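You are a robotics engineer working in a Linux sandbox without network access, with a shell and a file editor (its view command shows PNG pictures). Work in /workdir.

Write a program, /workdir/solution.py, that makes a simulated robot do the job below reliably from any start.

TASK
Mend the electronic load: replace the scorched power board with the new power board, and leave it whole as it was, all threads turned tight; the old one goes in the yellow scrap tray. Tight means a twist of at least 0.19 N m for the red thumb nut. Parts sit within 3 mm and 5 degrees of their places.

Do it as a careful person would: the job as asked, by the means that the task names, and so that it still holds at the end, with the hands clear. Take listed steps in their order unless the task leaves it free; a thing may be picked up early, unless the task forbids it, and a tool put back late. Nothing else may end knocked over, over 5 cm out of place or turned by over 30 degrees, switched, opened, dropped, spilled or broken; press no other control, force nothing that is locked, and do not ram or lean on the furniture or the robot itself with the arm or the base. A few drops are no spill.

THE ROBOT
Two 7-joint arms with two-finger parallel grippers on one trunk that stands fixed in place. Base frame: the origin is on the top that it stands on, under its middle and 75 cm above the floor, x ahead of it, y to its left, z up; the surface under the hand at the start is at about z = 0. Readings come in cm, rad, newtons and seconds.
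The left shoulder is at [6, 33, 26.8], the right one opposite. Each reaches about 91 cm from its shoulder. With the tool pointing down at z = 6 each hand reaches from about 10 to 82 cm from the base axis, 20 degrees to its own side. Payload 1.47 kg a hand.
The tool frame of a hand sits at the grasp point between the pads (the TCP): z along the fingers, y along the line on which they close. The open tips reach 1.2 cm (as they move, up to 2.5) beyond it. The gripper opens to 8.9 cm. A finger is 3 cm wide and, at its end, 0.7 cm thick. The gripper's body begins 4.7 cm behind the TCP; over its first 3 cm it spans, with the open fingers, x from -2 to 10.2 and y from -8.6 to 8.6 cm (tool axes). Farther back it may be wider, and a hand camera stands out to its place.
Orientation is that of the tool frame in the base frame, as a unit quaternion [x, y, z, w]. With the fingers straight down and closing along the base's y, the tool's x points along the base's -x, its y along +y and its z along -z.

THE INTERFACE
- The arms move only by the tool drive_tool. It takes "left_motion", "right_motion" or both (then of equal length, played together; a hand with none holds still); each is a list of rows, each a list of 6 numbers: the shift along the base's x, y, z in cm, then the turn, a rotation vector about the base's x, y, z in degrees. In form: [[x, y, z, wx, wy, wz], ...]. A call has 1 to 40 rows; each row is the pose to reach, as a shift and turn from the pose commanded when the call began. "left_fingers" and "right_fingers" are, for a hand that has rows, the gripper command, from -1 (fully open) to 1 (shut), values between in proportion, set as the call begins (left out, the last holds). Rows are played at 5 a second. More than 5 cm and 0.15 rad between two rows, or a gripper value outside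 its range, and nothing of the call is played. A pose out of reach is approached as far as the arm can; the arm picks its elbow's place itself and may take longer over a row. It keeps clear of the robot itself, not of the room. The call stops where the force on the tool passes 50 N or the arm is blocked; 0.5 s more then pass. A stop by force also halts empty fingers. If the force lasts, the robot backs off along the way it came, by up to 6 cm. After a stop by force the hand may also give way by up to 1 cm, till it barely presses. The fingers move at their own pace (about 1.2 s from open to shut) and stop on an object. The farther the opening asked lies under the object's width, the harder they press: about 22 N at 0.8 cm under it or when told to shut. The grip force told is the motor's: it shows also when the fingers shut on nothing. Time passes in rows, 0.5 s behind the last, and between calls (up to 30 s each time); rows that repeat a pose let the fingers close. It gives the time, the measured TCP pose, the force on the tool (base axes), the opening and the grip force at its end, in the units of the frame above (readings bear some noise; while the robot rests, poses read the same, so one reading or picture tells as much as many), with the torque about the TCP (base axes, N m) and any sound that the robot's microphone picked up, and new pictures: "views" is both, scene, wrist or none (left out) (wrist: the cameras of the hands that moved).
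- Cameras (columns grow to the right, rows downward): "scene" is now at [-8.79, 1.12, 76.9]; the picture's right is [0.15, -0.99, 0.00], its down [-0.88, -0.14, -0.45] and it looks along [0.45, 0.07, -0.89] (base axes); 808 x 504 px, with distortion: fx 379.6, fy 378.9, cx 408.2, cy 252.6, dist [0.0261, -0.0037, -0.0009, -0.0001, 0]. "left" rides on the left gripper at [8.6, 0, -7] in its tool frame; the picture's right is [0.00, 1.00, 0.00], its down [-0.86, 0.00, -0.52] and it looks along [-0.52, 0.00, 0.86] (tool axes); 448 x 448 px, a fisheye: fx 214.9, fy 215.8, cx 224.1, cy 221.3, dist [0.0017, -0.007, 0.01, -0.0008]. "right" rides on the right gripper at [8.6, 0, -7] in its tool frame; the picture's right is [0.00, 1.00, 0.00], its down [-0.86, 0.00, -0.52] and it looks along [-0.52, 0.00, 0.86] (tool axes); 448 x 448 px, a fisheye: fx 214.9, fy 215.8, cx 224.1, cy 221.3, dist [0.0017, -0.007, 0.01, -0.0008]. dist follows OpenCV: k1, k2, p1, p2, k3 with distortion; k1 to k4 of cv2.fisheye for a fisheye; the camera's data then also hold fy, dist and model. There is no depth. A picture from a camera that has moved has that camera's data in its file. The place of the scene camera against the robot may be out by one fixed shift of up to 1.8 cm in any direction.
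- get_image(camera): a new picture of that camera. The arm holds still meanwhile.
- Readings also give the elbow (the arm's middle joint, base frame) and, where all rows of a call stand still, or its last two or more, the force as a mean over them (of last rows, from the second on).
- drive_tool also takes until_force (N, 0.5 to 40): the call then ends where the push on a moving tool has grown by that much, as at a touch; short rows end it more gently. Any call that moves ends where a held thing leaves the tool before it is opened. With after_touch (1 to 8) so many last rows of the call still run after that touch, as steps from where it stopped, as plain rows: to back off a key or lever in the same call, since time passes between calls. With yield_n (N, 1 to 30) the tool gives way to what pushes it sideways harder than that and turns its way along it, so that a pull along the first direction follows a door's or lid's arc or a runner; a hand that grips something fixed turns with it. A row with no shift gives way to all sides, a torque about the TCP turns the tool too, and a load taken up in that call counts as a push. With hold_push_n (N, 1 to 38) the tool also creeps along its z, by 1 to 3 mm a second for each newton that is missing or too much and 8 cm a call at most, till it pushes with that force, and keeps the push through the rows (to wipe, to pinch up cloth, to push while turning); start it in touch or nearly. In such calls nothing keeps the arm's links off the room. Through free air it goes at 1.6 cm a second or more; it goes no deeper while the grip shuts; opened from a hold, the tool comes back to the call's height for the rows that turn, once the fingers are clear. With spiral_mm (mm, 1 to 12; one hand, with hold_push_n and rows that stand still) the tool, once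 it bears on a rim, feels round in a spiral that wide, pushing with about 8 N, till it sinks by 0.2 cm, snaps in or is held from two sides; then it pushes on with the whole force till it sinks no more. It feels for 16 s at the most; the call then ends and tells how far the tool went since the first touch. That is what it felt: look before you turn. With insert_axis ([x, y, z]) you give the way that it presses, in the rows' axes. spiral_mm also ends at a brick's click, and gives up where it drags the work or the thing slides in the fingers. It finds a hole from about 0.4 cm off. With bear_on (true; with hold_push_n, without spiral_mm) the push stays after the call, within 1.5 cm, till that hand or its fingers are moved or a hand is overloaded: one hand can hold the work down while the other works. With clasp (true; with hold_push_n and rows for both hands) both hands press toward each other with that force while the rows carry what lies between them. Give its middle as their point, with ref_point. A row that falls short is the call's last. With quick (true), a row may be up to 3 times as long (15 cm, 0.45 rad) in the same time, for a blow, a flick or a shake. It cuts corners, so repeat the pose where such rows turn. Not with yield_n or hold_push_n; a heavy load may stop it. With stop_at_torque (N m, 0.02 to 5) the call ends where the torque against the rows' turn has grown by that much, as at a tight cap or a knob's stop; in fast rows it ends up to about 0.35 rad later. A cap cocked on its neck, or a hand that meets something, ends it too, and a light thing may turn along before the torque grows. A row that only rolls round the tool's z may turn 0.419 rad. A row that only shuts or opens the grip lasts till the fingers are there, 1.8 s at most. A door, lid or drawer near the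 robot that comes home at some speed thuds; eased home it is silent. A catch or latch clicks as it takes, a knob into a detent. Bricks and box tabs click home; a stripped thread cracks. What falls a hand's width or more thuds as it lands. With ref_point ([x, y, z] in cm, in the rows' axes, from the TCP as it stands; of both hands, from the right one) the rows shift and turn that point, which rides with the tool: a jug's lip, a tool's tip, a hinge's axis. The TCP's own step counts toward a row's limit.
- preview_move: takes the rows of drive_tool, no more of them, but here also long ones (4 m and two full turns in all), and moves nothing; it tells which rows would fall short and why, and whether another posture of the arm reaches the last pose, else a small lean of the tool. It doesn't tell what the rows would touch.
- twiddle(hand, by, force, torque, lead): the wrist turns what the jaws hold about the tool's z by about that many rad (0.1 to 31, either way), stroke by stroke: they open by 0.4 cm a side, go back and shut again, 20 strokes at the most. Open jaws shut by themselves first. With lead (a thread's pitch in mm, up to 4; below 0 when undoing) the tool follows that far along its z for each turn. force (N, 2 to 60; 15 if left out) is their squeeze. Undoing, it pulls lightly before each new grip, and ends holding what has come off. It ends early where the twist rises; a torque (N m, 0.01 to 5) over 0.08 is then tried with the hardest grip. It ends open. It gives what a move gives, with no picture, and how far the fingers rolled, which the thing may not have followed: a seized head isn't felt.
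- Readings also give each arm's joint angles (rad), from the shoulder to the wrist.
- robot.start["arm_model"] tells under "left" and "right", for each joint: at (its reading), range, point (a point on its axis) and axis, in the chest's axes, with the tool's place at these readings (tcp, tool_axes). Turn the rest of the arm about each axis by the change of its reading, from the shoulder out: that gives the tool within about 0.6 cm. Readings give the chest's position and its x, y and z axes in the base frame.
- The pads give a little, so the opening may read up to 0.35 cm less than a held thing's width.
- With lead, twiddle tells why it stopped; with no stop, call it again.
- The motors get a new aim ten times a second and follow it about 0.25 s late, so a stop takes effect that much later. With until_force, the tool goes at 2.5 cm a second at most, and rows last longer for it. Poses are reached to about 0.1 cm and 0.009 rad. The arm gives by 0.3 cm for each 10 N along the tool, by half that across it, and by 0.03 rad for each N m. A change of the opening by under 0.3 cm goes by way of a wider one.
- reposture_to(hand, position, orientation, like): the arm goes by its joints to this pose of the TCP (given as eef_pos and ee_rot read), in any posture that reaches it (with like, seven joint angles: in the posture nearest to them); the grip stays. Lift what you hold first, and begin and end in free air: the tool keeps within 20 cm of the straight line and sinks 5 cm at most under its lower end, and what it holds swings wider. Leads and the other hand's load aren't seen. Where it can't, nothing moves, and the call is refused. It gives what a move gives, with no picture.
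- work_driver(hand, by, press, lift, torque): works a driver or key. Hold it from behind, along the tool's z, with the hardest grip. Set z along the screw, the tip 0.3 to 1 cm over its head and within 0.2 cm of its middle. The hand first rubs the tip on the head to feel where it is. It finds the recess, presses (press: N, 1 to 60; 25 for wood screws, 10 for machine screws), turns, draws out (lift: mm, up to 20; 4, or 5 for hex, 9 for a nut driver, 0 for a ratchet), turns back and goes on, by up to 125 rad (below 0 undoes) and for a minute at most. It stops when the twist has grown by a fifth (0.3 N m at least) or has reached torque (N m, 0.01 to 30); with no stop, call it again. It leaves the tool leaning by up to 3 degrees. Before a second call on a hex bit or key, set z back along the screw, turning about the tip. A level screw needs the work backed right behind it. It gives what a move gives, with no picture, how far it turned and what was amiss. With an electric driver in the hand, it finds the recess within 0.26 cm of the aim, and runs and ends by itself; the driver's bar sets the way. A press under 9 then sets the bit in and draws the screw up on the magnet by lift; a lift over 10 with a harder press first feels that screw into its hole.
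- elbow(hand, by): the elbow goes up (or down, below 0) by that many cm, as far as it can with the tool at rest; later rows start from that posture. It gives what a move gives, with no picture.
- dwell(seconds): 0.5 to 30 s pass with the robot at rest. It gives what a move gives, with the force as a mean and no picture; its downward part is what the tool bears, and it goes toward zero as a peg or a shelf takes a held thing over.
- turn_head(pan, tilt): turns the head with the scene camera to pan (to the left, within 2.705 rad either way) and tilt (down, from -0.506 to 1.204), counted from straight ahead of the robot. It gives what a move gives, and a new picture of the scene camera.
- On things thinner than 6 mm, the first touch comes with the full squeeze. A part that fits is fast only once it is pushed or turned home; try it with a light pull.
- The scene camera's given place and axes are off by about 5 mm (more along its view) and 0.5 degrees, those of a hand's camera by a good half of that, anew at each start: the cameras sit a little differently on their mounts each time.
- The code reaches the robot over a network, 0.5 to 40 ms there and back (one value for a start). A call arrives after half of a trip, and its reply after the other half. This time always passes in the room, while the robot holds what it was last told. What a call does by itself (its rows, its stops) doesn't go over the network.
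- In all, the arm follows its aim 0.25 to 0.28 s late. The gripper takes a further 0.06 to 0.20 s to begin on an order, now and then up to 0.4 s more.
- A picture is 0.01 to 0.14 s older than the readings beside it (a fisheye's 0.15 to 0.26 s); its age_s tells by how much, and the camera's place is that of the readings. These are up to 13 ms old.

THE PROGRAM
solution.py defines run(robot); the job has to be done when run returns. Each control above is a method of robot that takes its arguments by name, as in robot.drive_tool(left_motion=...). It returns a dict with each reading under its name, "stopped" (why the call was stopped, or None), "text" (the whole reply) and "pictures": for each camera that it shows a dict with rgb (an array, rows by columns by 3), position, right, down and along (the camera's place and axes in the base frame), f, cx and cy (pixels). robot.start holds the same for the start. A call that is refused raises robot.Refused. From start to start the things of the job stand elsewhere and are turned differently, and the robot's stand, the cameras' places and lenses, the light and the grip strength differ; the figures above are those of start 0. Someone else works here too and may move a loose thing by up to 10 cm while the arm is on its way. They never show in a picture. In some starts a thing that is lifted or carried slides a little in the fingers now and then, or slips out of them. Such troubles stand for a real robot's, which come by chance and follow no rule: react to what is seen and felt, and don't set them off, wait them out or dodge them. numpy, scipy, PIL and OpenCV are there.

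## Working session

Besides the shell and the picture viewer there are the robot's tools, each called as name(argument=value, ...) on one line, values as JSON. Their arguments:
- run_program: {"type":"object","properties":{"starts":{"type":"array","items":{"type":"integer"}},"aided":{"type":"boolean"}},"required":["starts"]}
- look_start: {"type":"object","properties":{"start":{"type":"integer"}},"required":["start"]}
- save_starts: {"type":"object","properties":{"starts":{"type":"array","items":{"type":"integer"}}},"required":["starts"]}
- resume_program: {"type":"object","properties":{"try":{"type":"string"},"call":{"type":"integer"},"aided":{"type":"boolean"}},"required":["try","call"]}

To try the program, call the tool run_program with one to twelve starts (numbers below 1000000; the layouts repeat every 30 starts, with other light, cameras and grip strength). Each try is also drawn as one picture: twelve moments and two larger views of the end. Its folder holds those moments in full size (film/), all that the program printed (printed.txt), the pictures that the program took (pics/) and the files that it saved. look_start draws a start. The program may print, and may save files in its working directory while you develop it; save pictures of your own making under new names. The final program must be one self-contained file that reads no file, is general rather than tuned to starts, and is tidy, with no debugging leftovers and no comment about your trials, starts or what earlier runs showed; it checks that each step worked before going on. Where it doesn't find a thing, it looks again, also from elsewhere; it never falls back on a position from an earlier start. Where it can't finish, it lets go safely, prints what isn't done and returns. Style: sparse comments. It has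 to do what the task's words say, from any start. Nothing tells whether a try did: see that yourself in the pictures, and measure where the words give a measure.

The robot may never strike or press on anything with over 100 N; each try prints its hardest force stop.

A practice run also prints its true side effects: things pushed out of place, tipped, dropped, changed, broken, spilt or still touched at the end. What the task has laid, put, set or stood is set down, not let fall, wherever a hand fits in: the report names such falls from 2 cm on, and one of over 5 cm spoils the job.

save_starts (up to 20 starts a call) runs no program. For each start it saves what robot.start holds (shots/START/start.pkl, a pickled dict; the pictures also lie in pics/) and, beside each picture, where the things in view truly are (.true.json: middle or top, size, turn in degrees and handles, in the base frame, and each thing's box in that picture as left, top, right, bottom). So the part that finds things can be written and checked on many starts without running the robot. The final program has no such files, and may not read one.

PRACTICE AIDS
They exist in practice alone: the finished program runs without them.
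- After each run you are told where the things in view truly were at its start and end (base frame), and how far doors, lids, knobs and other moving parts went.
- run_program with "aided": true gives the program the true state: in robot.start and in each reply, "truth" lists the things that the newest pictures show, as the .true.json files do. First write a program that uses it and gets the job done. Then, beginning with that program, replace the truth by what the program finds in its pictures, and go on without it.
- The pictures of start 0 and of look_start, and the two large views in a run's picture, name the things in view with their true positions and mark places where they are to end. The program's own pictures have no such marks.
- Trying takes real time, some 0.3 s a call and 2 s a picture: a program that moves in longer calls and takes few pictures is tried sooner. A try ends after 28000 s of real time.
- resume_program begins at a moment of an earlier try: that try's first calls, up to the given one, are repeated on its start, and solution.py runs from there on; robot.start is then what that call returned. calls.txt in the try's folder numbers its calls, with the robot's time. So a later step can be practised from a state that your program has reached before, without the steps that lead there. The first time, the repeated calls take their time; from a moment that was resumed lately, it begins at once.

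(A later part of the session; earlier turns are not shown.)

```bash
cd /workdir; cat src/d_arm.py
```

```text
# ---------------------------------------------------------------- the arm

LEFT_FOLDED = (-1.6, -0.08, 1.8, 0.65, 0.0, 2.2, 2.7)
YAW_RANGE = 158
OUT_OF_REACH = 'out of reach'


def line(A, B, step):
    count = max(1, math.ceil(norm(B[:3, 3] - A[:3, 3]) / step))
    return [pose(A[:3, 3] + (B[:3, 3] - A[:3, 3]) * (i + 1) / count, B[:3, :3]) for i in range(count)]


def gripper_command(opening):
    return float(np.clip(1 - opening / 4.44, -1, 1))


def rows_from(start, poses):
    rows, before = [], np.zeros(3)
    for T in poses:
        v = rotvec(T[:3, :3] @ start[:3, :3].T)
        before = min(v, v - 360 * v / (norm(v) + 1e-12), key=lambda w: norm(w - before))
        rows.append([*map(float, T[:3, 3] - start[:3, 3]), *map(float, before)])
    return rows


class Arm:
    """The right arm. `aim` is the pose last commanded, `tool` the measured one."""

    def __init__(self, robot):
        self.robot, self.reply = robot, robot.start
        self.shoulder = np.add(robot.start['arm_model']['right']['point'][0], robot.start['chest position'])
        self.aim = self.tool
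        self.holding = None

    def hand(self, side):
        return pose(self.reply[f'{side}_eef_pos'], Rotation.from_quat(self.reply[f'{side}_ee_rot']).as_matrix())

    @property
    def tool(self):
        return self.hand('right')

    @property
    def opening(self):
        return self.reply['right_opening']

    def call(self, name, **arguments):
        self.reply = getattr(self.robot, name)(**arguments)
        return self.reply['stopped']

    def picture(self, camera):
        return self.robot.get_image(camera=camera)['pictures'][camera]

    def fold_left(self):
        """Put the left arm up, out of the way of the right one and of the head's view."""
        for place in (self.hand('left')[:3, 3] * [1, 1, 0] + UP * 40, (38, 25, 44)):
            start = self.hand('left')
            rows = rows_from(start, line(start, pose(place, start[:3, :3]), 3))
            if self.call('drive_tool', left_motion=rows, until_force=15):
                raise Trouble('the left hand met something')
        model, T = self.robot.start['arm_model']['left'], pose(self.robot.start['chest position'])
        for point, axis, at, angle in zip(model['point'], model['axis'], model['at'], LEFT_FOLDED):
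            T = T @ twist(np.r_[point, np.array(axis) / norm(axis) * (angle - at)]) @ pose(-np.array(point))
        T = T @ pose(model['tcp'], np.transpose(model['tool_axes']))
        self.call('reposture_to', hand='left', position=T[:3, 3].tolist(), like=list(LEFT_FOLDED),
                  orientation=Rotation.from_matrix(T[:3, :3]).as_quat().tolist())
        if norm(self.hand('left')[:3, 3] - T[:3, 3]) > 5:
            raise Trouble('the left arm did not fold')

    def middle_yaw(self, T):
        """The yaw at which the last joint stands in the middle of its range."""
        return heading(T[:3, 3] - 15 * T[:3, 2] - self.shoulder) - 180

    def attitude(self, T):
        """The yaw, counted as the last joint has to turn, and the lean as a rotation vector."""
        *_, z, w = Rotation.from_matrix(T[:3, :3] @ DOWN).as_quat()
        yaw = self.middle_yaw(T) + wrap(2 * math.degrees(math.atan2(z, w)) - self.middle_yaw(T))
        return yaw, rotvec(turn('z', -yaw) @ T[:3, :3] @ DOWN)

    def between(self, A, B, step, degrees=8):
        (yaw0, lean0), (yaw1, lean1) = self.attitude(A), self.attitude(B)
        angle = math.hypot(yaw1 - yaw0, norm(lean1 - lean0))
        count = math.ceil(max(norm(B[:3, 3] - A[:3, 3]) / step, angle / degrees, 1))
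        return [pose(A[:3, 3] + t * (B[:3, 3] - A[:3, 3]), turn('z', yaw0 + t * (yaw1 - yaw0))
                     @ Rotation.from_rotvec(lean0 + t * (lean1 - lean0), degrees=True).as_matrix() @ DOWN)
                for t in np.arange(1, count + 1) / count]

    def through(self, stops, step, degrees=8):
        path = [self.aim]
        for stop in stops:
            path += self.between(path[-1], stop, step, degrees)
        return path

    def short_rows(self, poses):
        """The numbers, from 1, of the poses that the arm would not reach if it went through them."""
        try:
            text = self.robot.preview_move(right_motion=rows_from(self.aim, poses))['text']
        except self.robot.Refused:
            return set(range(1, len(poses) + 1))
        if 'fall short' not in text:
            return set()
        return {int(n) for n in re.findall(r'\d+', text.split('(')[0])}

    def play(self, poses, **options):
        """Go through the poses; tells why it stopped early, if it did."""
        while poses:
            start = self.aim
            swept = np.cumsum([turned(A, B) for A, B in zip([start] + poses, poses[:40])])
            count = max(1, int((swept < 176).sum()))
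            stopped = self.call('drive_tool', right_motion=rows_from(start, poses[:count]), **options)
            self.aim, played, poses = poses[count - 1], [start] + poses[:count], poses[count:]
            short = [text for key, text in self.reply.items() if 'out of reach' in key]
            if short:
                stopped = OUT_OF_REACH
                self.back_off(played[:int(re.search(r'\d+', short[0])[0])])
            elif stopped and 'on the row' in stopped:
                way = self.aim[:3, 3] - start[:3, 3]
                self.aim = pose(way * (way @ (self.tool - self.aim)[:3, 3]) / (way @ way)) @ self.aim
            elif stopped or 'hold_push_n' in options:
                self.aim = self.tool
            if self.holding and (self.opening < self.holding - 0.7 or stopped and 'left the tool' in stopped):
                self.holding = None
                raise Lost('it slipped out of the fingers')
            if stopped:
                return stopped
        return None

    def back_off(self, poses):
        """Return through the last poses that were reached, since from the limit few ways lead on."""
        self.aim = self.tool
        self.call('drive_tool', right_motion=rows_from(self.aim, self.through(poses[::-1][:4], 3)[1:]))
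        self.aim = self.tool

    def go(self, poses, **options):
        """Move through free air and come to rest."""
        goal = poses[-1]
        for tolerance in (0.3, 0.5):
            stopped = self.play(poses + [goal] * 2, **options)
            error = np.r_[(self.tool - self.aim)[:3, 3], np.radians(rotvec(self.tool[:3, :3] @ self.aim[:3, :3].T))]
            note('go', self.aim[:3, 3], round(self.attitude(self.aim)[0]), 'err', error[:3] * 10, np.degrees(error[3:]), stopped)  #dev
            # Stops leave the robot's own aim a little unknown; the readings bring it back.
            if not stopped and max(norm(error[:3]), 12.5 * norm(error[3:])) < tolerance:
                self.aim = pose(self.aim[:3, 3] + error[:3] / 4, twist(error / 4)[:3, :3] @ self.aim[:3, :3])
                return
            self.aim = self.tool
            poses = self.between(self.aim, goal, 2)
            if stopped or norm(self.reply['right_wrist_force']) > 8:
                break
        raise Trouble('the hand did not get where it was sent')

    def meets(self, goal, force, step=0.4):
        """Go straight toward a place until the force has grown; tells why it stopped early, if it did."""
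        return self.play(line(self.aim, pose(goal[:3, 3], self.aim[:3, :3]), step), until_force=force)

    def rise(self, by, force, step=0.4):
        return self.meets(raised(self.aim, by), force, step)

    def grip(self, opening):
        self.holding = None
        self.play([self.aim], right_fingers=gripper_command(opening))

    def force(self):
        self.call('dwell', seconds=0.5)
        return np.array(self.reply.get('right_mean force', self.reply['right_wrist_force']))
```

```bash
cd /workdir; sed -n 1,470p src/f_job.py
```

```text
# ---------------------------------------------------------------- the job

WORK = np.array([26.0, 14.0, 0.0])
OPEN_AIR = [(27, 2, 18), (30, -8, 20), (24, 10, 18)]
LOOK, CARRY, SEATED = 3.0, 3.6, 0.18
LEANS = (0, 8, -8, 15, -15, 24, -24, 33, -33)
OFFSETS = [(along, up) for up in (0, 0.55) for along in (0, 0.6, -0.6, 1.1, -1.1)]
TIPPING_OFFSET = (-0.35, 0)
SLIDES = [(0, 0, 0), (0, 0, 0.35), (0, 0, 0.7), (0.35, 0, 0.2), (-0.35, 0, 0.2)]
LOOKOUTS = [(20, 0, 0), (20, 20, 0), (40, 0, 0), (36, 30, 0), (48, 16, 0), (10, 12, 0), (22, -16, 0)]
TIME_LIMIT = 3600
PECKS = [(0, 0)] * 2 + [(r * math.cos(a), r * math.sin(a)) for r, start in ((0.11, 0), (0.2, 0.5))
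                        for a in start + np.array([0, 3, 1, 4, 2, 5]) * np.pi / 3]


class Eyes:
    """Where the things are, and how to look for them."""

    def __init__(self, robot):
        self.arm = Arm(robot)
        on_load = [LOAD[0], *walls(4.24, 2.94, 0.3, 4.6, FRAME_TOP), *LOAD[2:]]
        on_tray = [Prism(TRAY[0].outline, 0, TRAY_FLOOR), *walls(6.2, 4.7, 0.3, 0, 2.8)]
        self.load = Thing('load', [Form(Shape(LOAD, 0.4), 360, solids=on_load)], 0.5)
        self.tray = Thing('scrap tray', [Form(Shape(TRAY, 0.6), 180, solids=on_tray)], 0.4)
        self.old = make_board('scorched board', 'dark', 'dark', 0.35)
        self.new = make_board('new board', 'green', 'yellow', 0.45)
        self.sink = Part('heat sink', sink_forms(), 0.36, (1.4, 0, 5.2), STUD_TOP, 1.0)
        self.fan = Part('fan', [plate_form(FAN, 0.66, 5.0, 5.0)], 0.35, (1.4, 0, 8.1), STUD_TOP, 1.6)
        self.plates = [self.sink, self.fan]
        self.spacers = make_pair('spacer', spacer_forms(), 5.7, 1.6, 0.4)
        self.nuts = make_pair('nut', nut_forms(), 8.4, 0.9, 0.45)
        self.parts = [self.new, self.old, self.sink, *self.spacers, self.fan, *self.nuts]
        for part in self.parts[1:]:
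            part.seated = True
        self.held = self.hold = self.width = self.bench = None
        self.mount, self.head_shift = np.eye(4), np.eye(4)

    def standing(self, *but):
        return [t for t in (self.load, self.tray, *self.parts)
                if t.pose is not None and not t.lost and t not in (self.held, *but)]

    def assembly(self):
        """The load with what now sits on its studs."""
        on = [p.moved(part.seat[:3, 3]) for part in self.parts[2:] if part.seated
              for p in part.shape.prisms if p.facing > 0]
        return Shape(LOAD + on, 0.6)

    def settle(self, thing, T):
        if thing is self.load:
            for part in self.parts:
                if part.seated:
                    part.pose = T @ (part.seat if thing.pose is None else inv(thing.pose) @ part.pose)
        thing.pose = T if thing.pose is None else thing.alike(T, thing.pose)

    def look(self):
        view = View(self.arm.picture('right'), self.mount)
        view.hand = [(fingers(self.arm.opening) + [PALM], self.arm.tool)]
        return view

    def head_view(self, pan=0.35, down=1.12):
        self.arm.call('turn_head', pan=pan, tilt=down)
        view = View(self.arm.picture('scene'))
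        view.camera, view.hand = self.head_shift @ view.camera, []
        return view

    def screen(self, view, *but):
        """Tell the view what may hide things in it."""
        view.blockers = view.hand + [(t.solids, t.pose) for t in self.standing(*but)]
        if self.held and self.held not in but:
            view.blockers.append((self.held.solids, self.arm.tool @ self.hold))

    def has_room(self, thing, shape, T):
        """False where a part would be inside the table or another thing, such as its twin."""
        core = apply(T, shape.middle + 0.7 * (shape.points - shape.middle))
        inside = [solid.holds(apply(inv(t.pose), core)) for t in self.standing(thing) for solid in t.solids]
        return thing not in self.parts or np.any(inside + [core[:, 2] < -0.2], 0).mean() < 0.12

    def credit(self, view, shape, T):
        """The likeness, less where little is in sight or the surroundings do not bear it out."""
        on_table = apply(T, shape.corners)[:, 2].min() < 0.3
        setting = 0.5 + 0.5 * ramp(view.amid_table(shape, T), 0.2, 0.6) if on_table else 0.8
        return view.likeness(shape, T) * setting * ramp(view.in_sight(shape, T), -0.1, 0.6)

    def spot(self, thing, view, centre=None, radius=13):
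        """Find a thing in a picture, where it is expected or else round about; tells whether that worked."""
        shape, found = thing.shape, []
        if thing.pose is not None:
            self.screen(view, thing)
            T = refine([view], shape, thing.pose, ON_TABLE, reaches=(8, 5, 3, 2, 2))
            found.append((view.likeness(shape, T) + thing.trust, T))
        if not found or found[0][0] < thing.sure + 0.25:
            stays = bool(found) and found[0][0] > thing.sure + 0.08
            self.screen(view, thing, *[p for p in self.parts if p.seated and thing is self.load])
            shape = self.assembly() if thing is self.load else shape
            for T in view.guesses(shape, thing.rests(), thing.pose[:3, 3] if centre is None else centre, radius):
                T = refine([view], shape, T, ON_TABLE)
                elsewhere = stays and norm((T - thing.pose)[:3, 3]) > shape.radius
                merit = self.credit(view, shape, T) if thing in self.parts else view.likeness(shape, T)
                found.append((merit * self.has_room(thing, shape, T) - 0.12 * elsewhere, T))
        likeness, T = max(found, key=lambda f: f[0], default=(0, None))
        note('spot', thing.name, np.array([f[0] for f in found]), T is not None and T[:3, 3], T is not None and round(heading(T[:, 0]), 1), thing.pose is not None and T is not None and round(thing.apart(thing.pose, T), 2))  #dev
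        if likeness < thing.sure:
            return False
        if thing is self.load and thing.pose is not None and thing.apart(thing.pose, T) < 0.15:
            yaw = heading(T[:, 0]) + wrap(heading(thing.pose[:, 0]) - heading(T[:, 0])) / 2
            T = flat(*(T[:3, 3] + thing.pose[:3, 3]) / 2, yaw)
        self.settle(thing, T)
        return True

    def fallen(self, part, views, centre):
        """The merit, form and pose of the best sighting of a part that may lie anyhow; two pictures have to agree."""
        bases = [t for t in self.standing(part) if not t.round and (part.round or t.seated or t not in self.parts)]
        ground, found = self.bench.heights(bases, clutter=False), [(0, None, None)]
        ledges, clutter = grown(ground, 1), -grown(-self.bench.fixed, 1) > 0

        def chance(shape, T):
            middle = apply(T, shape.middle)
            borne = sunk(ledges, apply(T, shape.points)) > -0.45 and not clutter[cells(middle)]
            return (borne and self.has_room(part, shape, T)) * 0.7 ** sum(norm(middle - p) < 2.5 for p in part.doubted)

        for view in views:
            self.screen(view, part)
        for form in part.forms:
            shape, rests, spread, levels = form.shape, form.rests(), ON_LEDGE, [ground]
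            if not part.round and not form.tipping:
                slopes = [pose(UP, turn(axis, a)) for axis in 'xy' for a in (-20, 20)]
                rests, spread = rests + [T @ slope for T in rests[::2] for slope in slopes], ANYHOW
                levels = [ground * 0, np.minimum(ground, 4.6), ledges]
            for view, level in [(view, level) for view in views[-2:] for level in levels]:
                for T in view.guesses(shape, rests, centre, 20, np.where(clutter, np.nan, level), 5):
                    T = refine([view], shape, T, spread, reaches=(8, 5, 3, 2))
                    if view.likeness(shape, T) > 0.5 * part.sure and chance(shape, T):
                        T = refine(views, shape, T, spread, reaches=(8, 5, 3, 2, 2))
                        second, best = sorted(self.credit(v, shape, T) for v in views)[-2:]
                        found.append((min((best + second) / 2, 1.3 * second) * chance(shape, T), form, T))
        note('fallen', part.name, [(round(float(f[0]), 2), part.forms.index(f[1]), *f[2][:3, 3].round(1).tolist()) for f in sorted(found[1:], key=lambda f: -f[0])[:6]])  #dev
        return max(found, key=lambda f: f[0])

    def check_hold(self, view, gain=0.27):
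        """Follow the held part if it has slid between the pads."""
        part, tool = self.held, self.arm.tool
        self.screen(view, part)
        shape, pads = part.shape, tool @ pose(UP * 2)
        kept = refine([view], shape, tool @ self.hold, HELD_FAST, pads)
        fits = [refine([view], shape, tool @ pose(by) @ self.hold, HELD_LEVEL, pads, (6, 4, 2, 2)) for by in SLIDES]
        fits.append(refine([view], shape, tool @ self.hold, HELD_LOOSE, pads, (10, 6, 4, 2, 2)))
        slid = max(fits, key=lambda T: view.likeness(shape, T))
        if not part.round and norm(apply(slid, shape.middle) - apply(kept, shape.middle)) > 0.3:
            gain = min(gain, 0.16)
        note('hold', part.name, np.array([view.likeness(part.shape, T) for T in (kept, slid)]), (inv(tool) @ slid - self.hold)[:3, 3], rotvec((inv(tool) @ slid @ inv(self.hold))[:3, :3]))  #dev
        if view.likeness(shape, slid) > max(view.likeness(shape, kept) + gain, 0.42):
            self.hold = inv(tool) @ slid


class Moves(Eyes):
    """Getting the hand about without touching anything."""

    def hand_points(self, opening, tips=True):
        return undersides(fingers(opening)[0 if tips else 4:] + HOUSING)

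    def clear(self, T, opening, heights, tips=True):
        return sunk(heights, apply(T, self.hand_points(opening, tips))) < -0.2

    def detour(self, goal, place):
        return [pose(place, self.arm.aim[:3, :3]), pose(place, goal[:3, :3])]

    def lead_in(self, T):
        """A roomy way to above a pose, for asking what the arm can reach."""
        up = [raised(U, max(0, 18 - U[2, 3])) for U in (self.arm.aim, T)]
        return self.arm.through([up[0], *self.detour(T, OPEN_AIR[0]), up[1]], 25, 80)[1:]

    def in_reach(self, T, above=LOOK):
        if abs(self.arm.attitude(T)[0] - self.arm.middle_yaw(T)) > YAW_RANGE:
            return False
        path = self.lead_in(T) + [raised(T, above), T]
        return not self.arm.short_rows(path) & {len(path) - 1, len(path)}

    def route(self, stops, heights, points):
        """Rows through the stops, as low as is safe with a part in hand, and the height at which they end."""
        path = self.arm.through(stops, 1.6 if self.held else 2.5)
        given = np.array([T[2, 3] for T in path])
        need = given + [sunk(heights, apply(T, points)) for T in path]
        if need.max() > max(24, need[0] + 2, need[-1] + 2):
            return None
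        level = np.r_[max(need[0], given[0]), need[1:-1], max(need[-1], given[-1])]
        level = np.minimum(np.maximum.accumulate(level), np.maximum.accumulate(level[::-1])[::-1])
        if not self.held or len(stops) > 1:
            level = np.maximum(level, given)
        corners = [raised(path[0], level[0] - given[0])]
        for i in range(1, len(path)):
            if min(level[i - 1:i + 1]) < max(need[i - 1:i + 1]) - 0.4:
                low = i - 1 if level[i - 1] < level[i] else i
                corners.append(raised(path[low], max(level[i - 1:i + 1]) - given[low]))
            corners.append(raised(path[i], level[i] - given[i]))
        return self.arm.through(corners, 2.1 if self.held else 4, 8.3)[1:]

    def travel(self, goal, opening=None):
        """Go to a pose over whatever stands between."""
        arm = self.arm
        heights = np.maximum(grown(self.bench.heights(self.standing()), 1.5) + 1, CARRY)
        points = [self.hand_points(w) for w in {arm.opening, opening or arm.opening}]
        points = np.vstack(points + ([apply(self.hold, self.held.shape.points)] if self.held else []))
        for stops in [[]] + [self.detour(goal, place) for place in OPEN_AIR]:
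            rows = self.route(stops + [goal], heights, points)
            if rows and not arm.short_rows(rows[::-(len(rows) // 39 + 1)][::-1] + [goal]):
                break
        else:
            raise Trouble('there is no free way for the hand')
        note('travel', len(stops), len(rows), 'top', round(max(T[2, 3] for T in rows), 1))  #dev
        arm.go(rows, **({} if opening is None else {'right_fingers': gripper_command(opening)}))
        if opening is not None and abs(arm.opening - opening) > 0.3:
            arm.grip(opening)
        if arm.aim[2, 3] > goal[2, 3] + 0.15:
            if arm.meets(goal, 5, 0.5):
                raise Trouble('the hand met something on its way down')
            arm.go([goal])

    def views_of(self, place, yaws, height):
        """Pictures of a place from above, with the hand turned each way that it can be."""
        heights = grown(self.bench.heights(self.standing()), 1.5)
        inward = (OPEN_AIR[0] - place) * [1, 1, 0]
        inward /= max(norm(inward), 12)
        for count, yaw in enumerate(yaws):
            for shift in (0, 4, 8, 12):
                T = flat(*(place + inward * shift)[:2], height, yaw) @ pose((2, 4.5 * (-1) ** count, 0), DOWN)
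                if self.clear(T, 8.8, heights) and self.in_reach(T, 0):
                    self.travel(T, None if self.held else 8.8)
                    yield self.look()
                    break

    def sightings(self, place):
        """Growing sets of pictures: round a place from several sides, then all over the table."""
        for count, place in enumerate([place, *np.array(LOOKOUTS, float)]):
            views = []
            for view in self.views_of(place, (-20, -160) if count else (-20, -110, -200, -260, 20), 16):
                views.append(view)
                yield views, place

    def hunt(self, thing):
        note('hunt', thing.name)  #dev
        best = 0.6 * thing.sure, None, None
        for views, place in self.sightings(thing.middle()):
            if not thing.lost and self.spot(thing, views[-1], place, 18):
                return
            if thing in self.parts and len(views) > 1:
                best = max(best, self.fallen(thing, views, place), key=lambda f: f[0])
                if best[0] > thing.sure + 0.15:
                    break
        _, form, T = best
        if form is None:
            raise Trouble(f'the {thing.name} is nowhere to be seen')
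        if tilt(T) < 3:
            T = flat(*T[:2, 3], T[2, 3] * (T[2, 3] > 0.25), heading(T[:, 0]))
        thing.form, thing.pose, thing.lost = form, T, False

    def follow(self, thing, view):
        """Bring a thing's pose up to date; tells whether it was where it was expected."""
        before, here = thing.pose, self.spot(thing, view)
        if not here and before[2, 3] > 0.25:
            thing.lost = True
            thing.doubted.append(thing.middle())
        if not here or thing not in self.parts and thing.apart(before, thing.pose) > 2.5:
            self.hunt(thing)
            thing.trust = 0.22 if thing in self.parts and thing.apart(before, thing.pose) < 0.4 else 0.08
        return here and thing.apart(before, thing.pose) < 0.7

    def survey(self):
        """Find the things from the head, calibrate the hand's camera on the load, and map the table."""
        arm = self.arm
        arm.go(arm.through([raised(arm.aim, max(0, 37 - arm.aim[2, 3])), pose((34, -22, 37), DOWN)], 3)[1:])
        arm.fold_left()
        wanted, view = (self.load, self.tray, self.new), None
        for pan, down in ((0.35, 1.12), (0.1, 1.2), (0.6, 1.0), (0.3, 0.9)):
            if any(t.pose is None for t in wanted):
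                other = self.head_view(pan, down)
                if self.load.pose is None and self.spot(self.load, other, WORK, 34):
                    view = other
                    self.level_head(view)
                for thing in wanted[1:]:
                    if view and thing.pose is None:
                        self.spot(thing, other, WORK, 34)
        if view is None:
            raise Trouble('the load is nowhere to be seen')
        limbs = self.limbs()
        self.bench = Bench(view, self.standing(), limbs)
        seen = self.load.pose
        moved = self.calibrate_hand()
        if not moved:
            shift = self.load.pose @ inv(seen)
            view.camera = shift @ view.camera
            for thing in (self.tray, self.new):
                if thing.pose is not None:
                    thing.pose = shift @ thing.pose
            self.bench = Bench(view, self.standing(), limbs)
        for thing in wanted:
            if thing.pose is None:
                thing.pose = pose(WORK)
                self.hunt(thing)

    def level_head(self, view):
        """Correct the height of the head's camera by how large the load looks."""
        T = refine([view], self.assembly(), self.load.pose, ANY_HEIGHT, reaches=(3, 3, 2, 2))
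        self.head_shift = pose(-UP * T[2, 3])
        view.camera = self.head_shift @ view.camera
        self.settle(self.load, self.head_shift @ T)

    def limbs(self):
        start, limbs = self.arm.robot.start, []
        for side in ('left', 'right'):
            shoulder = np.add(start['arm_model'][side]['point'][0], start['chest position'])
            elbow, hand = self.arm.reply[f'{side}_elbow'], self.arm.hand(side)
            joints = [shoulder * [1, 1, 0], shoulder, elbow, apply(hand, -24 * UP), hand[:3, 3]]
            limbs += zip(joints, joints[1:])
        return limbs

    def calibrate_hand(self):
        """Tells whether the load was somewhere else than the head saw it."""
        shape, start = self.assembly(), self.load.pose
        for _ in range(3):
            views, poses = [], []
            for view in self.views_of(apply(self.load.pose, [1, 0, 0]), (10, -10, -60, -100, -140, -180), 15.5):
                view.blockers = view.hand
                tries = view.guesses(shape, [pose(axes=self.load.pose[:3, :3])], self.load.pose[:3, 3], 3.5, count=4)
                tries = [refine([view], shape, T, (1, 1, 1, 0.01, 0.01, 0.05), reaches=(8, 5, 3, 2, 2)) for T in tries]
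                T = max(tries, key=lambda T: view.likeness(shape, T), default=None)
                note('cal view', T is not None and round(view.likeness(shape, T), 2))  #dev
                if T is None or view.likeness(shape, T) < 0.55:
                    break
                views.append(view)
                poses.append(T)
            if len(views) >= 3:
                for _ in range(2):
                    mount, T = calibrate(views, shape, poses)
                    poses = [T] * len(views)
                    for view in views:
                        view.camera = view.told @ mount
                note('cal', mount[:3, 3], rotvec(mount[:3, :3]), T[:3, 3], heading(T[:, 0]), np.array([v.likeness(shape, T) for v in views]))  #dev
                if min(view.likeness(shape, T) for view in views) > 0.5:
                    self.mount = mount
                    self.settle(self.load, T)
                    return self.load.apart(start, T) > 3
            self.hunt(self.load)
        raise Trouble("the hand's camera could not be calibrated")


class Job(Moves):
    """Taking parts and putting them where they belong."""

    upset = False

    def obstacles(self, *but):
        return grown(self.bench.heights(self.standing(*but)), 0.25)

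    def lands(self, part, goal, hold, width, heights):
        """Whether the hand can put a part that it holds so at a goal, and let go there."""
        T, on_table = goal @ inv(hold), goal[2, 3] < 0.2
        return ((on_table or part not in self.plates or abs(hold[1, 1]) > 0.9)
                and self.clear(T, width + part.slack, heights, on_table)
                and (not part.tipping or self.tipping_spin(part, goal, heights, [0]) is not None)
                and self.in_reach(T, self.drop(part, goal)))

    def drop(self, part, goal):
        return CARRY if goal[2, 3] < 2 else part.depth + 1

    def spins(self, part):
        if part.period:
            return [0, 180] if part.seated and part in self.plates else list(part.widths)
        if part.seated:
            return [heading(part.pose[:3, :3].T @ self.load.pose[:3, 1]) + a for a in (180, 0)]
        return sorted(range(0, 360, 20), key=lambda s: abs(wrap(heading(part.pose[:, 0]) + s + 40)))

    def choose_grasp(self, part, goals, leans):
        """A spin, lean and offset at which the hand can take the part, if possible one that serves at a goal too."""
        heights, fallback = self.obstacles(part), None
        for offset in OFFSETS:
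            for lean in leans:
                for spin in self.spins(part):
                    T, width = part.pose @ part.grasp(spin, lean, offset), part.width(spin)
                    if part.tipping and part.in_way(inv(part.pose) @ T, width + part.slack):
                        continue
                    if self.clear(T, width + part.slack, heights, not part.seated) and self.in_reach(T):
                        hold = inv(part.grasp(spin if part.period else 0, lean, offset))
                        if not goals or any(self.lands(part, goal, hold, width, heights) for goal in goals):
                            return spin, lean, offset
                        fallback = fallback or (spin, lean, offset)
                        if not part.period:
                            break
            if fallback:
                return fallback
        raise Cramped(f'the fingers cannot get round the {part.name}')

    def close_on(self, part, choose):
        """Come to the part from above and shut the fingers on it; gives the grasp."""
        arm = self.arm
        for _ in range(5):
            way = choose()
            note('grasp', part.name, np.hstack(way))  #dev
            grasp, width = part.grasp(*way), part.width(way[0])
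            self.travel(raised(part.pose @ grasp, LOOK), width + part.slack)
            if self.follow(self.load if part.seated else part, self.look()):
                break
        else:
            raise Trouble(f'the {part.name} does not stay in its place')
        target = part.pose @ grasp
        arm.go(arm.between(arm.aim, raised(target, LOOK - 0.5), 2))
        try:
            if arm.meets(target, 5) and (arm.tool - target)[2, 3] > 0.25:
                raise Trouble(f'the fingers met something above the {part.name}')
            self.shut(part, width)
        except Trouble:
            part.lost = not part.seated
            part.doubted.append(part.middle())
            raise
        part.doubted.clear()
        return way

    def shut(self, part, width):
        self.arm.grip(0)
        if abs(self.arm.opening - width) > 0.3:
            note('opening', self.arm.opening)  #dev
            self.arm.grip(width + part.slack)
            raise Trouble(f'the fingers did not get the {part.name}')

    def have(self, part, spin, *way):
        """The pads have centred the part and turned it square; along them it is where it was seen."""
        shift = apply(inv(self.arm.tool) @ part.pose, part.pinch) - apply(inv(part.grasp(spin, *way)), part.pinch)
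        self.held, self.hold = part, pose(shift * [1, 0, 1]) @ inv(part.grasp(spin if part.period else 0, *way))
        self.width = self.arm.holding = part.width(spin)

    def lift(self, part, goals=(), leans=LEANS):
        if part.seated and part in self.nuts:
            self.unscrew(part)
        else:
            self.have(part, *self.close_on(part, lambda: self.choose_grasp(part, goals, leans)))
        rim = part.seat[2, 3] + part.depth if part.pose[2, 3] > 3 else 0
        top = raised(self.arm.aim, 1 + max(0, rim - apply(part.pose, part.shape.corners)[:, 2].min()))
        part.seated = False
        for _ in range(6):
            if not self.arm.meets(top, 8):
                return
            top = self.give_way() @ top
        raise Trouble(f'the {part.name} is stuck')

    def tipping_spin(self, part, P, heights, spins):
        """A spin of the hand at which there is room to tip a part that lies at P."""
        heights = np.where(heights > 0, heights, -1)
        for spin in spins:
            ends = [P @ part.grasp(spin, lean, TIPPING_OFFSET) for lean in part.tipping[::-1]]
            if (P[2, 3] < 0.2 and all(self.clear(T, part.width(spin) + part.slack, heights) for T in ends)
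                    and sunk(heights, apply(ends[0], undersides([WRIST]))) < 0 and all(self.in_reach(T) for T in ends)):
                return spin
        return None

    def tip_up(self, part):
        """Turn a fallen part a quarter toward upright, after moving it to where there is room for that."""
        def choose():
            spins = range(0, 360, part.period) if part.period else self.spins(part)
            spin = self.tipping_spin(part, part.pose, self.obstacles(part), spins) if part.tipping else None
            if spin is None:
                raise Cramped(f'there is no room to tip the {part.name}')
            return spin, part.tipping[0], TIPPING_OFFSET

        if self.held is part:
            return self.set_down(part)
        try:
            spin, lean, offset = self.close_on(part, choose)
        except Cramped:
            return self.lift(part) if part.tipping else None
```

```bash
cd /workdir; cat src/e_bench.py; sed -n 1,163p src/b_parts.py
```

```text
# ---------------------------------------------------------------- the bench

CELL, CORNER, CELLS = 0.25, np.array([-20.0, -50.0]), (440, 480)
CLUTTER, TALL, MAST_FOOT = 5.2, 30.0, 5.6


def cells(points):
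    index = np.rint((np.asarray(points)[..., :2] - CORNER) / CELL).astype(int)
    return tuple(np.moveaxis(np.clip(index, 0, np.array(CELLS) - 1), -1, 0))


def footprint(points):
    mask = np.zeros(CELLS, np.uint8)
    cv2.fillConvexPoly(mask, cv2.convexHull(np.int32(np.transpose(cells(points)[::-1]))), 1)
    return mask > 0


def grown(heights, by):
    size = 2 * round(by / CELL) + 1
    return cv2.dilate(heights, cv2.getStructuringElement(cv2.MORPH_ELLIPSE, (size, size)))


class Bench:
    """What the head sees of the table: where it is bare, and how high the other things on it may be."""

    def __init__(self, view, things, limbs):
        self.grid = np.dstack([*(np.indices(CELLS) * CELL + CORNER[:, None, None]), np.zeros(CELLS)])
        known, robot = np.zeros((2, *view.table.shape), np.uint8)
        for thing in things:
            for solid in thing.solids:
                hull = cv2.convexHull(np.int32(view.project(apply(thing.pose, solid.corners))))
                cv2.fillConvexPoly(known, hull, 1)
        known = cv2.dilate(known, np.ones((9, 9)))
        for point in np.vstack([np.linspace(a, b, 30) for a, b in limbs]):
            depth = (point - view.camera[:3, 3]) @ view.camera[:3, 2]
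            if depth > 10:
                cv2.circle(robot, np.int32(view.project(point)).tolist(), int(9 * view.focal[0] / depth), 1, -1)
        pixels = view.project(self.grid)
        bare = (view.read(view.table, pixels) > 0.5) & view.inside(pixels)
        other = np.uint8(~bare & (view.read(known, pixels) == 0))
        other = cv2.morphologyEx(other, cv2.MORPH_OPEN, np.ones((5, 5)))
        other = cv2.morphologyEx(other, cv2.MORPH_CLOSE, np.ones((9, 9)))
        # The head's mast hides the bare table just before its foot.
        other &= (norm(self.grid, axis=2) < MAST_FOOT) | (norm(self.grid - [MAST_FOOT, 0, 0], axis=2) > 5)
        for foot in (a for a, _ in limbs if a[2] == 0):
            other |= norm(self.grid - foot, axis=2) < 9
        self.bare = view.read(known, pixels) == 0
        for thing in things:
            if isinstance(thing, Part) and not thing.seated:
                self.bare |= grown(np.uint8(footprint(apply(thing.pose, thing.shape.corners))), 2) > 0
        self.bare &= other == 0
        self.fixed = np.float32(other) * CLUTTER

        # Large pale sheets are leaflets, which stand and lean back.
        pale = (view.read(view.pale, pixels) > 0.5) & view.inside(pixels) & (view.read(known | robot, pixels) == 0)
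        pale = cv2.morphologyEx(np.uint8(pale), cv2.MORPH_OPEN, np.ones((3, 3)))
        count, labels, stats, _ = cv2.connectedComponentsWithStats(pale)
        for label in range(1, count):
            if stats[label, cv2.CC_STAT_AREA] * CELL ** 2 > 120:
                sheet = footprint(self.grid[labels == label])
                inward = cv2.distanceTransform(np.uint8(sheet), cv2.DIST_L2, 5) * CELL
                self.fixed = np.maximum(self.fixed, np.float32(sheet) * np.minimum(TALL, 4 * inward + 3))
                self.bare &= ~sheet

    def heights(self, things, clutter=True):
        heights = self.fixed * np.float32(clutter)
        for thing in things:
            for solid in thing.solids:
                corners = apply(thing.pose, solid.corners)
                np.maximum(heights, corners[:, 2].max(), out=heights, where=footprint(corners))
        return heights


def sunk(heights, points):
    """How far the points would have to rise to be clear."""
    return (heights[cells(points)] - points[..., 2]).max(-1)


# ---------------------------------------------------------------- the things
# The load's frame has x from its front to its back and z up from the table.

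STUDS = ((1.4, 5.6), (1.4, -5.6))
STUD_TOP, FRAME_TOP, TRAY_FLOOR = 9.2, 5.03, 0.4
THREAD_PITCH = 0.125
TIGHT, TIGHT_ENOUGH, TIGHTENING_STEPS = 0.27, 0.215, 13


def holes(z, facing=1):
    return [Prism(disc(0.45, 0, y, 10), z, z, facing=facing) for _, y in STUDS]


def walls(x, y, thick, z0, z1):
    sides = (-x, x, y - thick, y), (-x, x, -y, thick - y), (x - thick, x, -y, y), (-x, thick - x, -y, y)
    return [Prism(box(*side), z0, z1) for side in sides]


def board(plate, connector):
    return [Prism(box(-3.79, 3.79, -2.5, 2.5), 0, 0.13, plate),
            Prism(box(-3.29, -2.05, -1.3, 1.3), 0.13, 1.86, connector),
            Prism(box(0.37, 2.44, 0.31, 1.89), 0.13, 0.56, 'dark'),
            Prism(box(0.37, 2.44, -1.89, -0.31), 0.13, 0.56, 'dark')]


LOAD = [Prism(box(-5.39, 5.39, -7.89, 7.89), 0, 4.54, 'grey'),
        Prism(box(-4.24, 4.24, -2.94, 2.94), 4.6, FRAME_TOP, 'black'),
        *[Prism(disc(0.37, x, y, 12), 4.6, STUD_TOP, outlined=False) for x, y in STUDS]]
TRAY = [Prism(box(-6.2, 6.2, -4.7, 4.7), 0, 2.8, 'yellow')]
SINK = [Prism(box(-2.27, 2.27, -6.78, 6.78), 0, 0.49, 'metal'),
        Prism(box(-2.3, 2.3, -3.07, 3.07), 0.49, 2.6, 'ribbed'), *holes(0.49), *holes(0, -1)]
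SPACER = [Prism(disc(0.9, sides=24), 0, 2.4, 'metal'),
          Prism(disc(0.9, sides=24), 2.4, 2.4, 'white'), Prism(disc(0.42, sides=12), 2.4, 2.4, 'black'),
          Prism(disc(0.9, sides=24), 0, 0, 'white', facing=-1), Prism(disc(0.42, sides=12), 0, 0, 'black', facing=-1)]
FAN = [Prism(box(-2.47, 2.47, -6.78, 6.78), 0, 0.28, 'grey'), Prism(box(-2.48, 2.48, -2.48, 2.48), 0.28, 1.78, 'dark'),
       Prism(disc(2.32, sides=28), 1.78, 1.78, 'black'), Prism(disc(0.82), 1.76, 1.76, 'white'),
       *holes(0.28), *holes(0, -1)]
NUT = [Prism(disc(0.76), 0, 0.83, 'red'), Prism(disc(1.255, sides=28), 0.83, 1.94, 'red'),
       Prism(disc(0.41, sides=10), 1.94, 1.94), Prism(disc(0.41, sides=10), 0, 0, facing=-1)]


def tip_reach(opening):
    return 2.53 - 1.28 * (opening / 8.87) ** 2.9


def fingers(opening):
    tip, half = tip_reach(opening), opening / 2
    steps = ((1.55, half - 0.05, half + 0.85, tip + 0.05), (1.6, half + 0.5, half + 1.5, tip - 1.5),
             (1.7, half + 0.2, half + 2.5, tip - 3.6), (1.7, 1, half + 3.9, tip - 5),
             (1.7, 1, 7.6 + half / 4, tip - 6.2))
    return [Prism(box(-x, x, *sorted((side * y0, side * y1))), -7, z) for x, y0, y1, z in steps for side in (1, -1)]


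PALM = Prism(box(-3, 4.2, -7, 7), -14, -4.6)
HOUSING = [Prism(box(-2.2, 10.4, -3, 3), -9, -4.7), Prism(box(-4, 10.4, -4, 4), -15, -9),
           *[Prism(disc(6), z - 6, z) for z in (-15, -21, -27)]]
WRIST = Prism(disc(13.5), -25, -24.7)


def undersides(prisms):
    """Points on the ends of the hand's prisms that point down."""
    return np.vstack([p.face(p.z1, 0.8 if p.z1 > -2 else 1.5, 0) for p in prisms])


class Form:
    """One way in which a thing can lie.

    `period` is the turn after which it looks the same, 0 if it is round. `pinch` is where the fingertips go, `widths`
    what they then hold at each spin of the hand, and `tipping` the two leans of the hand that tip it toward upright.
    """

    def __init__(self, shape, period, pinch=None, widths=None, tipping=None, solids=None):
        self.shape, self.period, self.solids = shape, period, solids or shape.solids
        self.pinch, self.widths, self.tipping = np.array(pinch), widths, tipping

    def rests(self):
        return [flat(0, 0, 0, a) for a in np.arange(0, self.period or 1, min(12, 70 / self.shape.radius))]

    def alike(self, T, like):
        """The pose that looks the same as T and is turned most nearly as `like` is."""
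        offset = heading((T[:3, :3].T @ like[:3, 0]))
        return T @ flat(0, 0, 0, offset - wrap(offset, self.period) if self.period else offset)

    def apart(self, A, B):
        return norm(apply(A, self.shape.corners) - apply(self.alike(B, A), self.shape.corners), axis=1).max()

    def width(self, spin):
        return self.widths[spin if self.period else 0]

    def in_way(self, tool, opening):
        points = apply(tool, undersides(fingers(opening)))
        return any(solid.holds(points, 0.1).any() for solid in self.solids)

    def grasp(self, spin, lean, offset=(0, 0)):
        """The tool's pose in the thing's frame; the offset is along the pads and upward."""
        rise = offset[1] + 1.3 * abs(math.sin(math.radians(lean)))
        tips = self.pinch + turn('z', spin)[:, 0] * offset[0] + UP * rise
        return pose(tips, turn('z', spin) @ turn('y', lean) @ DOWN) @ pose(-UP * tip_reach(self.width(spin)))


class Thing:
    """It has the attributes of its present form; the first form is upright.

    `sure` is the likeness that tells it, and `trust` what is added to the likeness at the place where it is expected.
    """

    def __init__(self, name, forms, sure):
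        self.name, self.forms, self.form, self.sure = name, forms, forms[0], sure
        self.pose = None
        self.seated = self.lost = False
        self.doubted, self.trust = [], 0.08
        self.round = not self.period

    def __getattr__(self, name):
        return getattr(self.form, name)

    def middle(self):
        return apply(self.pose, self.shape.middle)


class Part(Thing):
    """`rim` is the height that it passes on the way to its seat, `slack` how much wider the fingers open."""

    def __init__(self, name, forms, sure, seat, rim, slack):
        super().__init__(name, forms, sure)
        self.seat, self.depth, self.slack = pose(seat), rim - seat[2], slack


def make_board(name, plate, connector, sure):
    form = Form(Shape(board(plate, connector), 0.3), 360, (-2.67, 0, 0.66), {0: 2.61, -90: 1.25, 180: 2.61, 90: 1.25})
    return Part(name, [form], sure, (0, 0, 4.6), FRAME_TOP, 1.4)


def plate_form(prisms, tips, width, across):
    return Form(Shape(prisms, 0.35), 180, (0, 0, tips), {0: width, 180: width, -90: across, 90: across})


def sink_forms():
    upright = plate_form(SINK, 1.37, 6.2, 4.6)
    return [upright, Form(upright.shape.pitched(-90), 360, (-0.95, 0, 1.5), {0: 6.2, 180: 6.2}, (-18, 55))]


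def make_pair(name, forms, z, slack, sure):
    return [Part(f'{side} {name}', forms, sure, (x, y, z), STUD_TOP, slack)
            for side, (x, y) in zip(('left', 'right'), STUDS)]


def spacer_forms():
    shape = Shape(SPACER, 0.17)
    lying = shape.pitched(-90)
    lying.spots = np.array([[x, y, 1.8, *UP, COLOURS.index('white')]
                            for x in np.linspace(-0.9, 0.9, 7) for y in (-0.35, -0.12, 0.12, 0.35)])
    return [Form(shape, 0, (0, 0, 0.88), {0: 1.8}),
            Form(lying, 180, (0, 0, 0.3), {0: 1.8, 180: 1.8, 90: 2.4, -90: 2.4}, (-18, 55))]


def nut_forms():
    shape, across = Shape(NUT, 0.17), {0: 2.55, 180: 2.55}
    return [Form(shape, 0, (0, 0, 0.8), across), Form(shape.pitched(180), 0, (0, 0, 0.3), across, (-15, 55)),
            Form(shape.pitched(-90), 360, (0, 0, 0.4), {**across, 90: 1.94, -90: 1.94}, (-18, 55)),
            Form(shape.pitched(-59), 360, (0, 0, 0.5), across, (-8, 48))]
```

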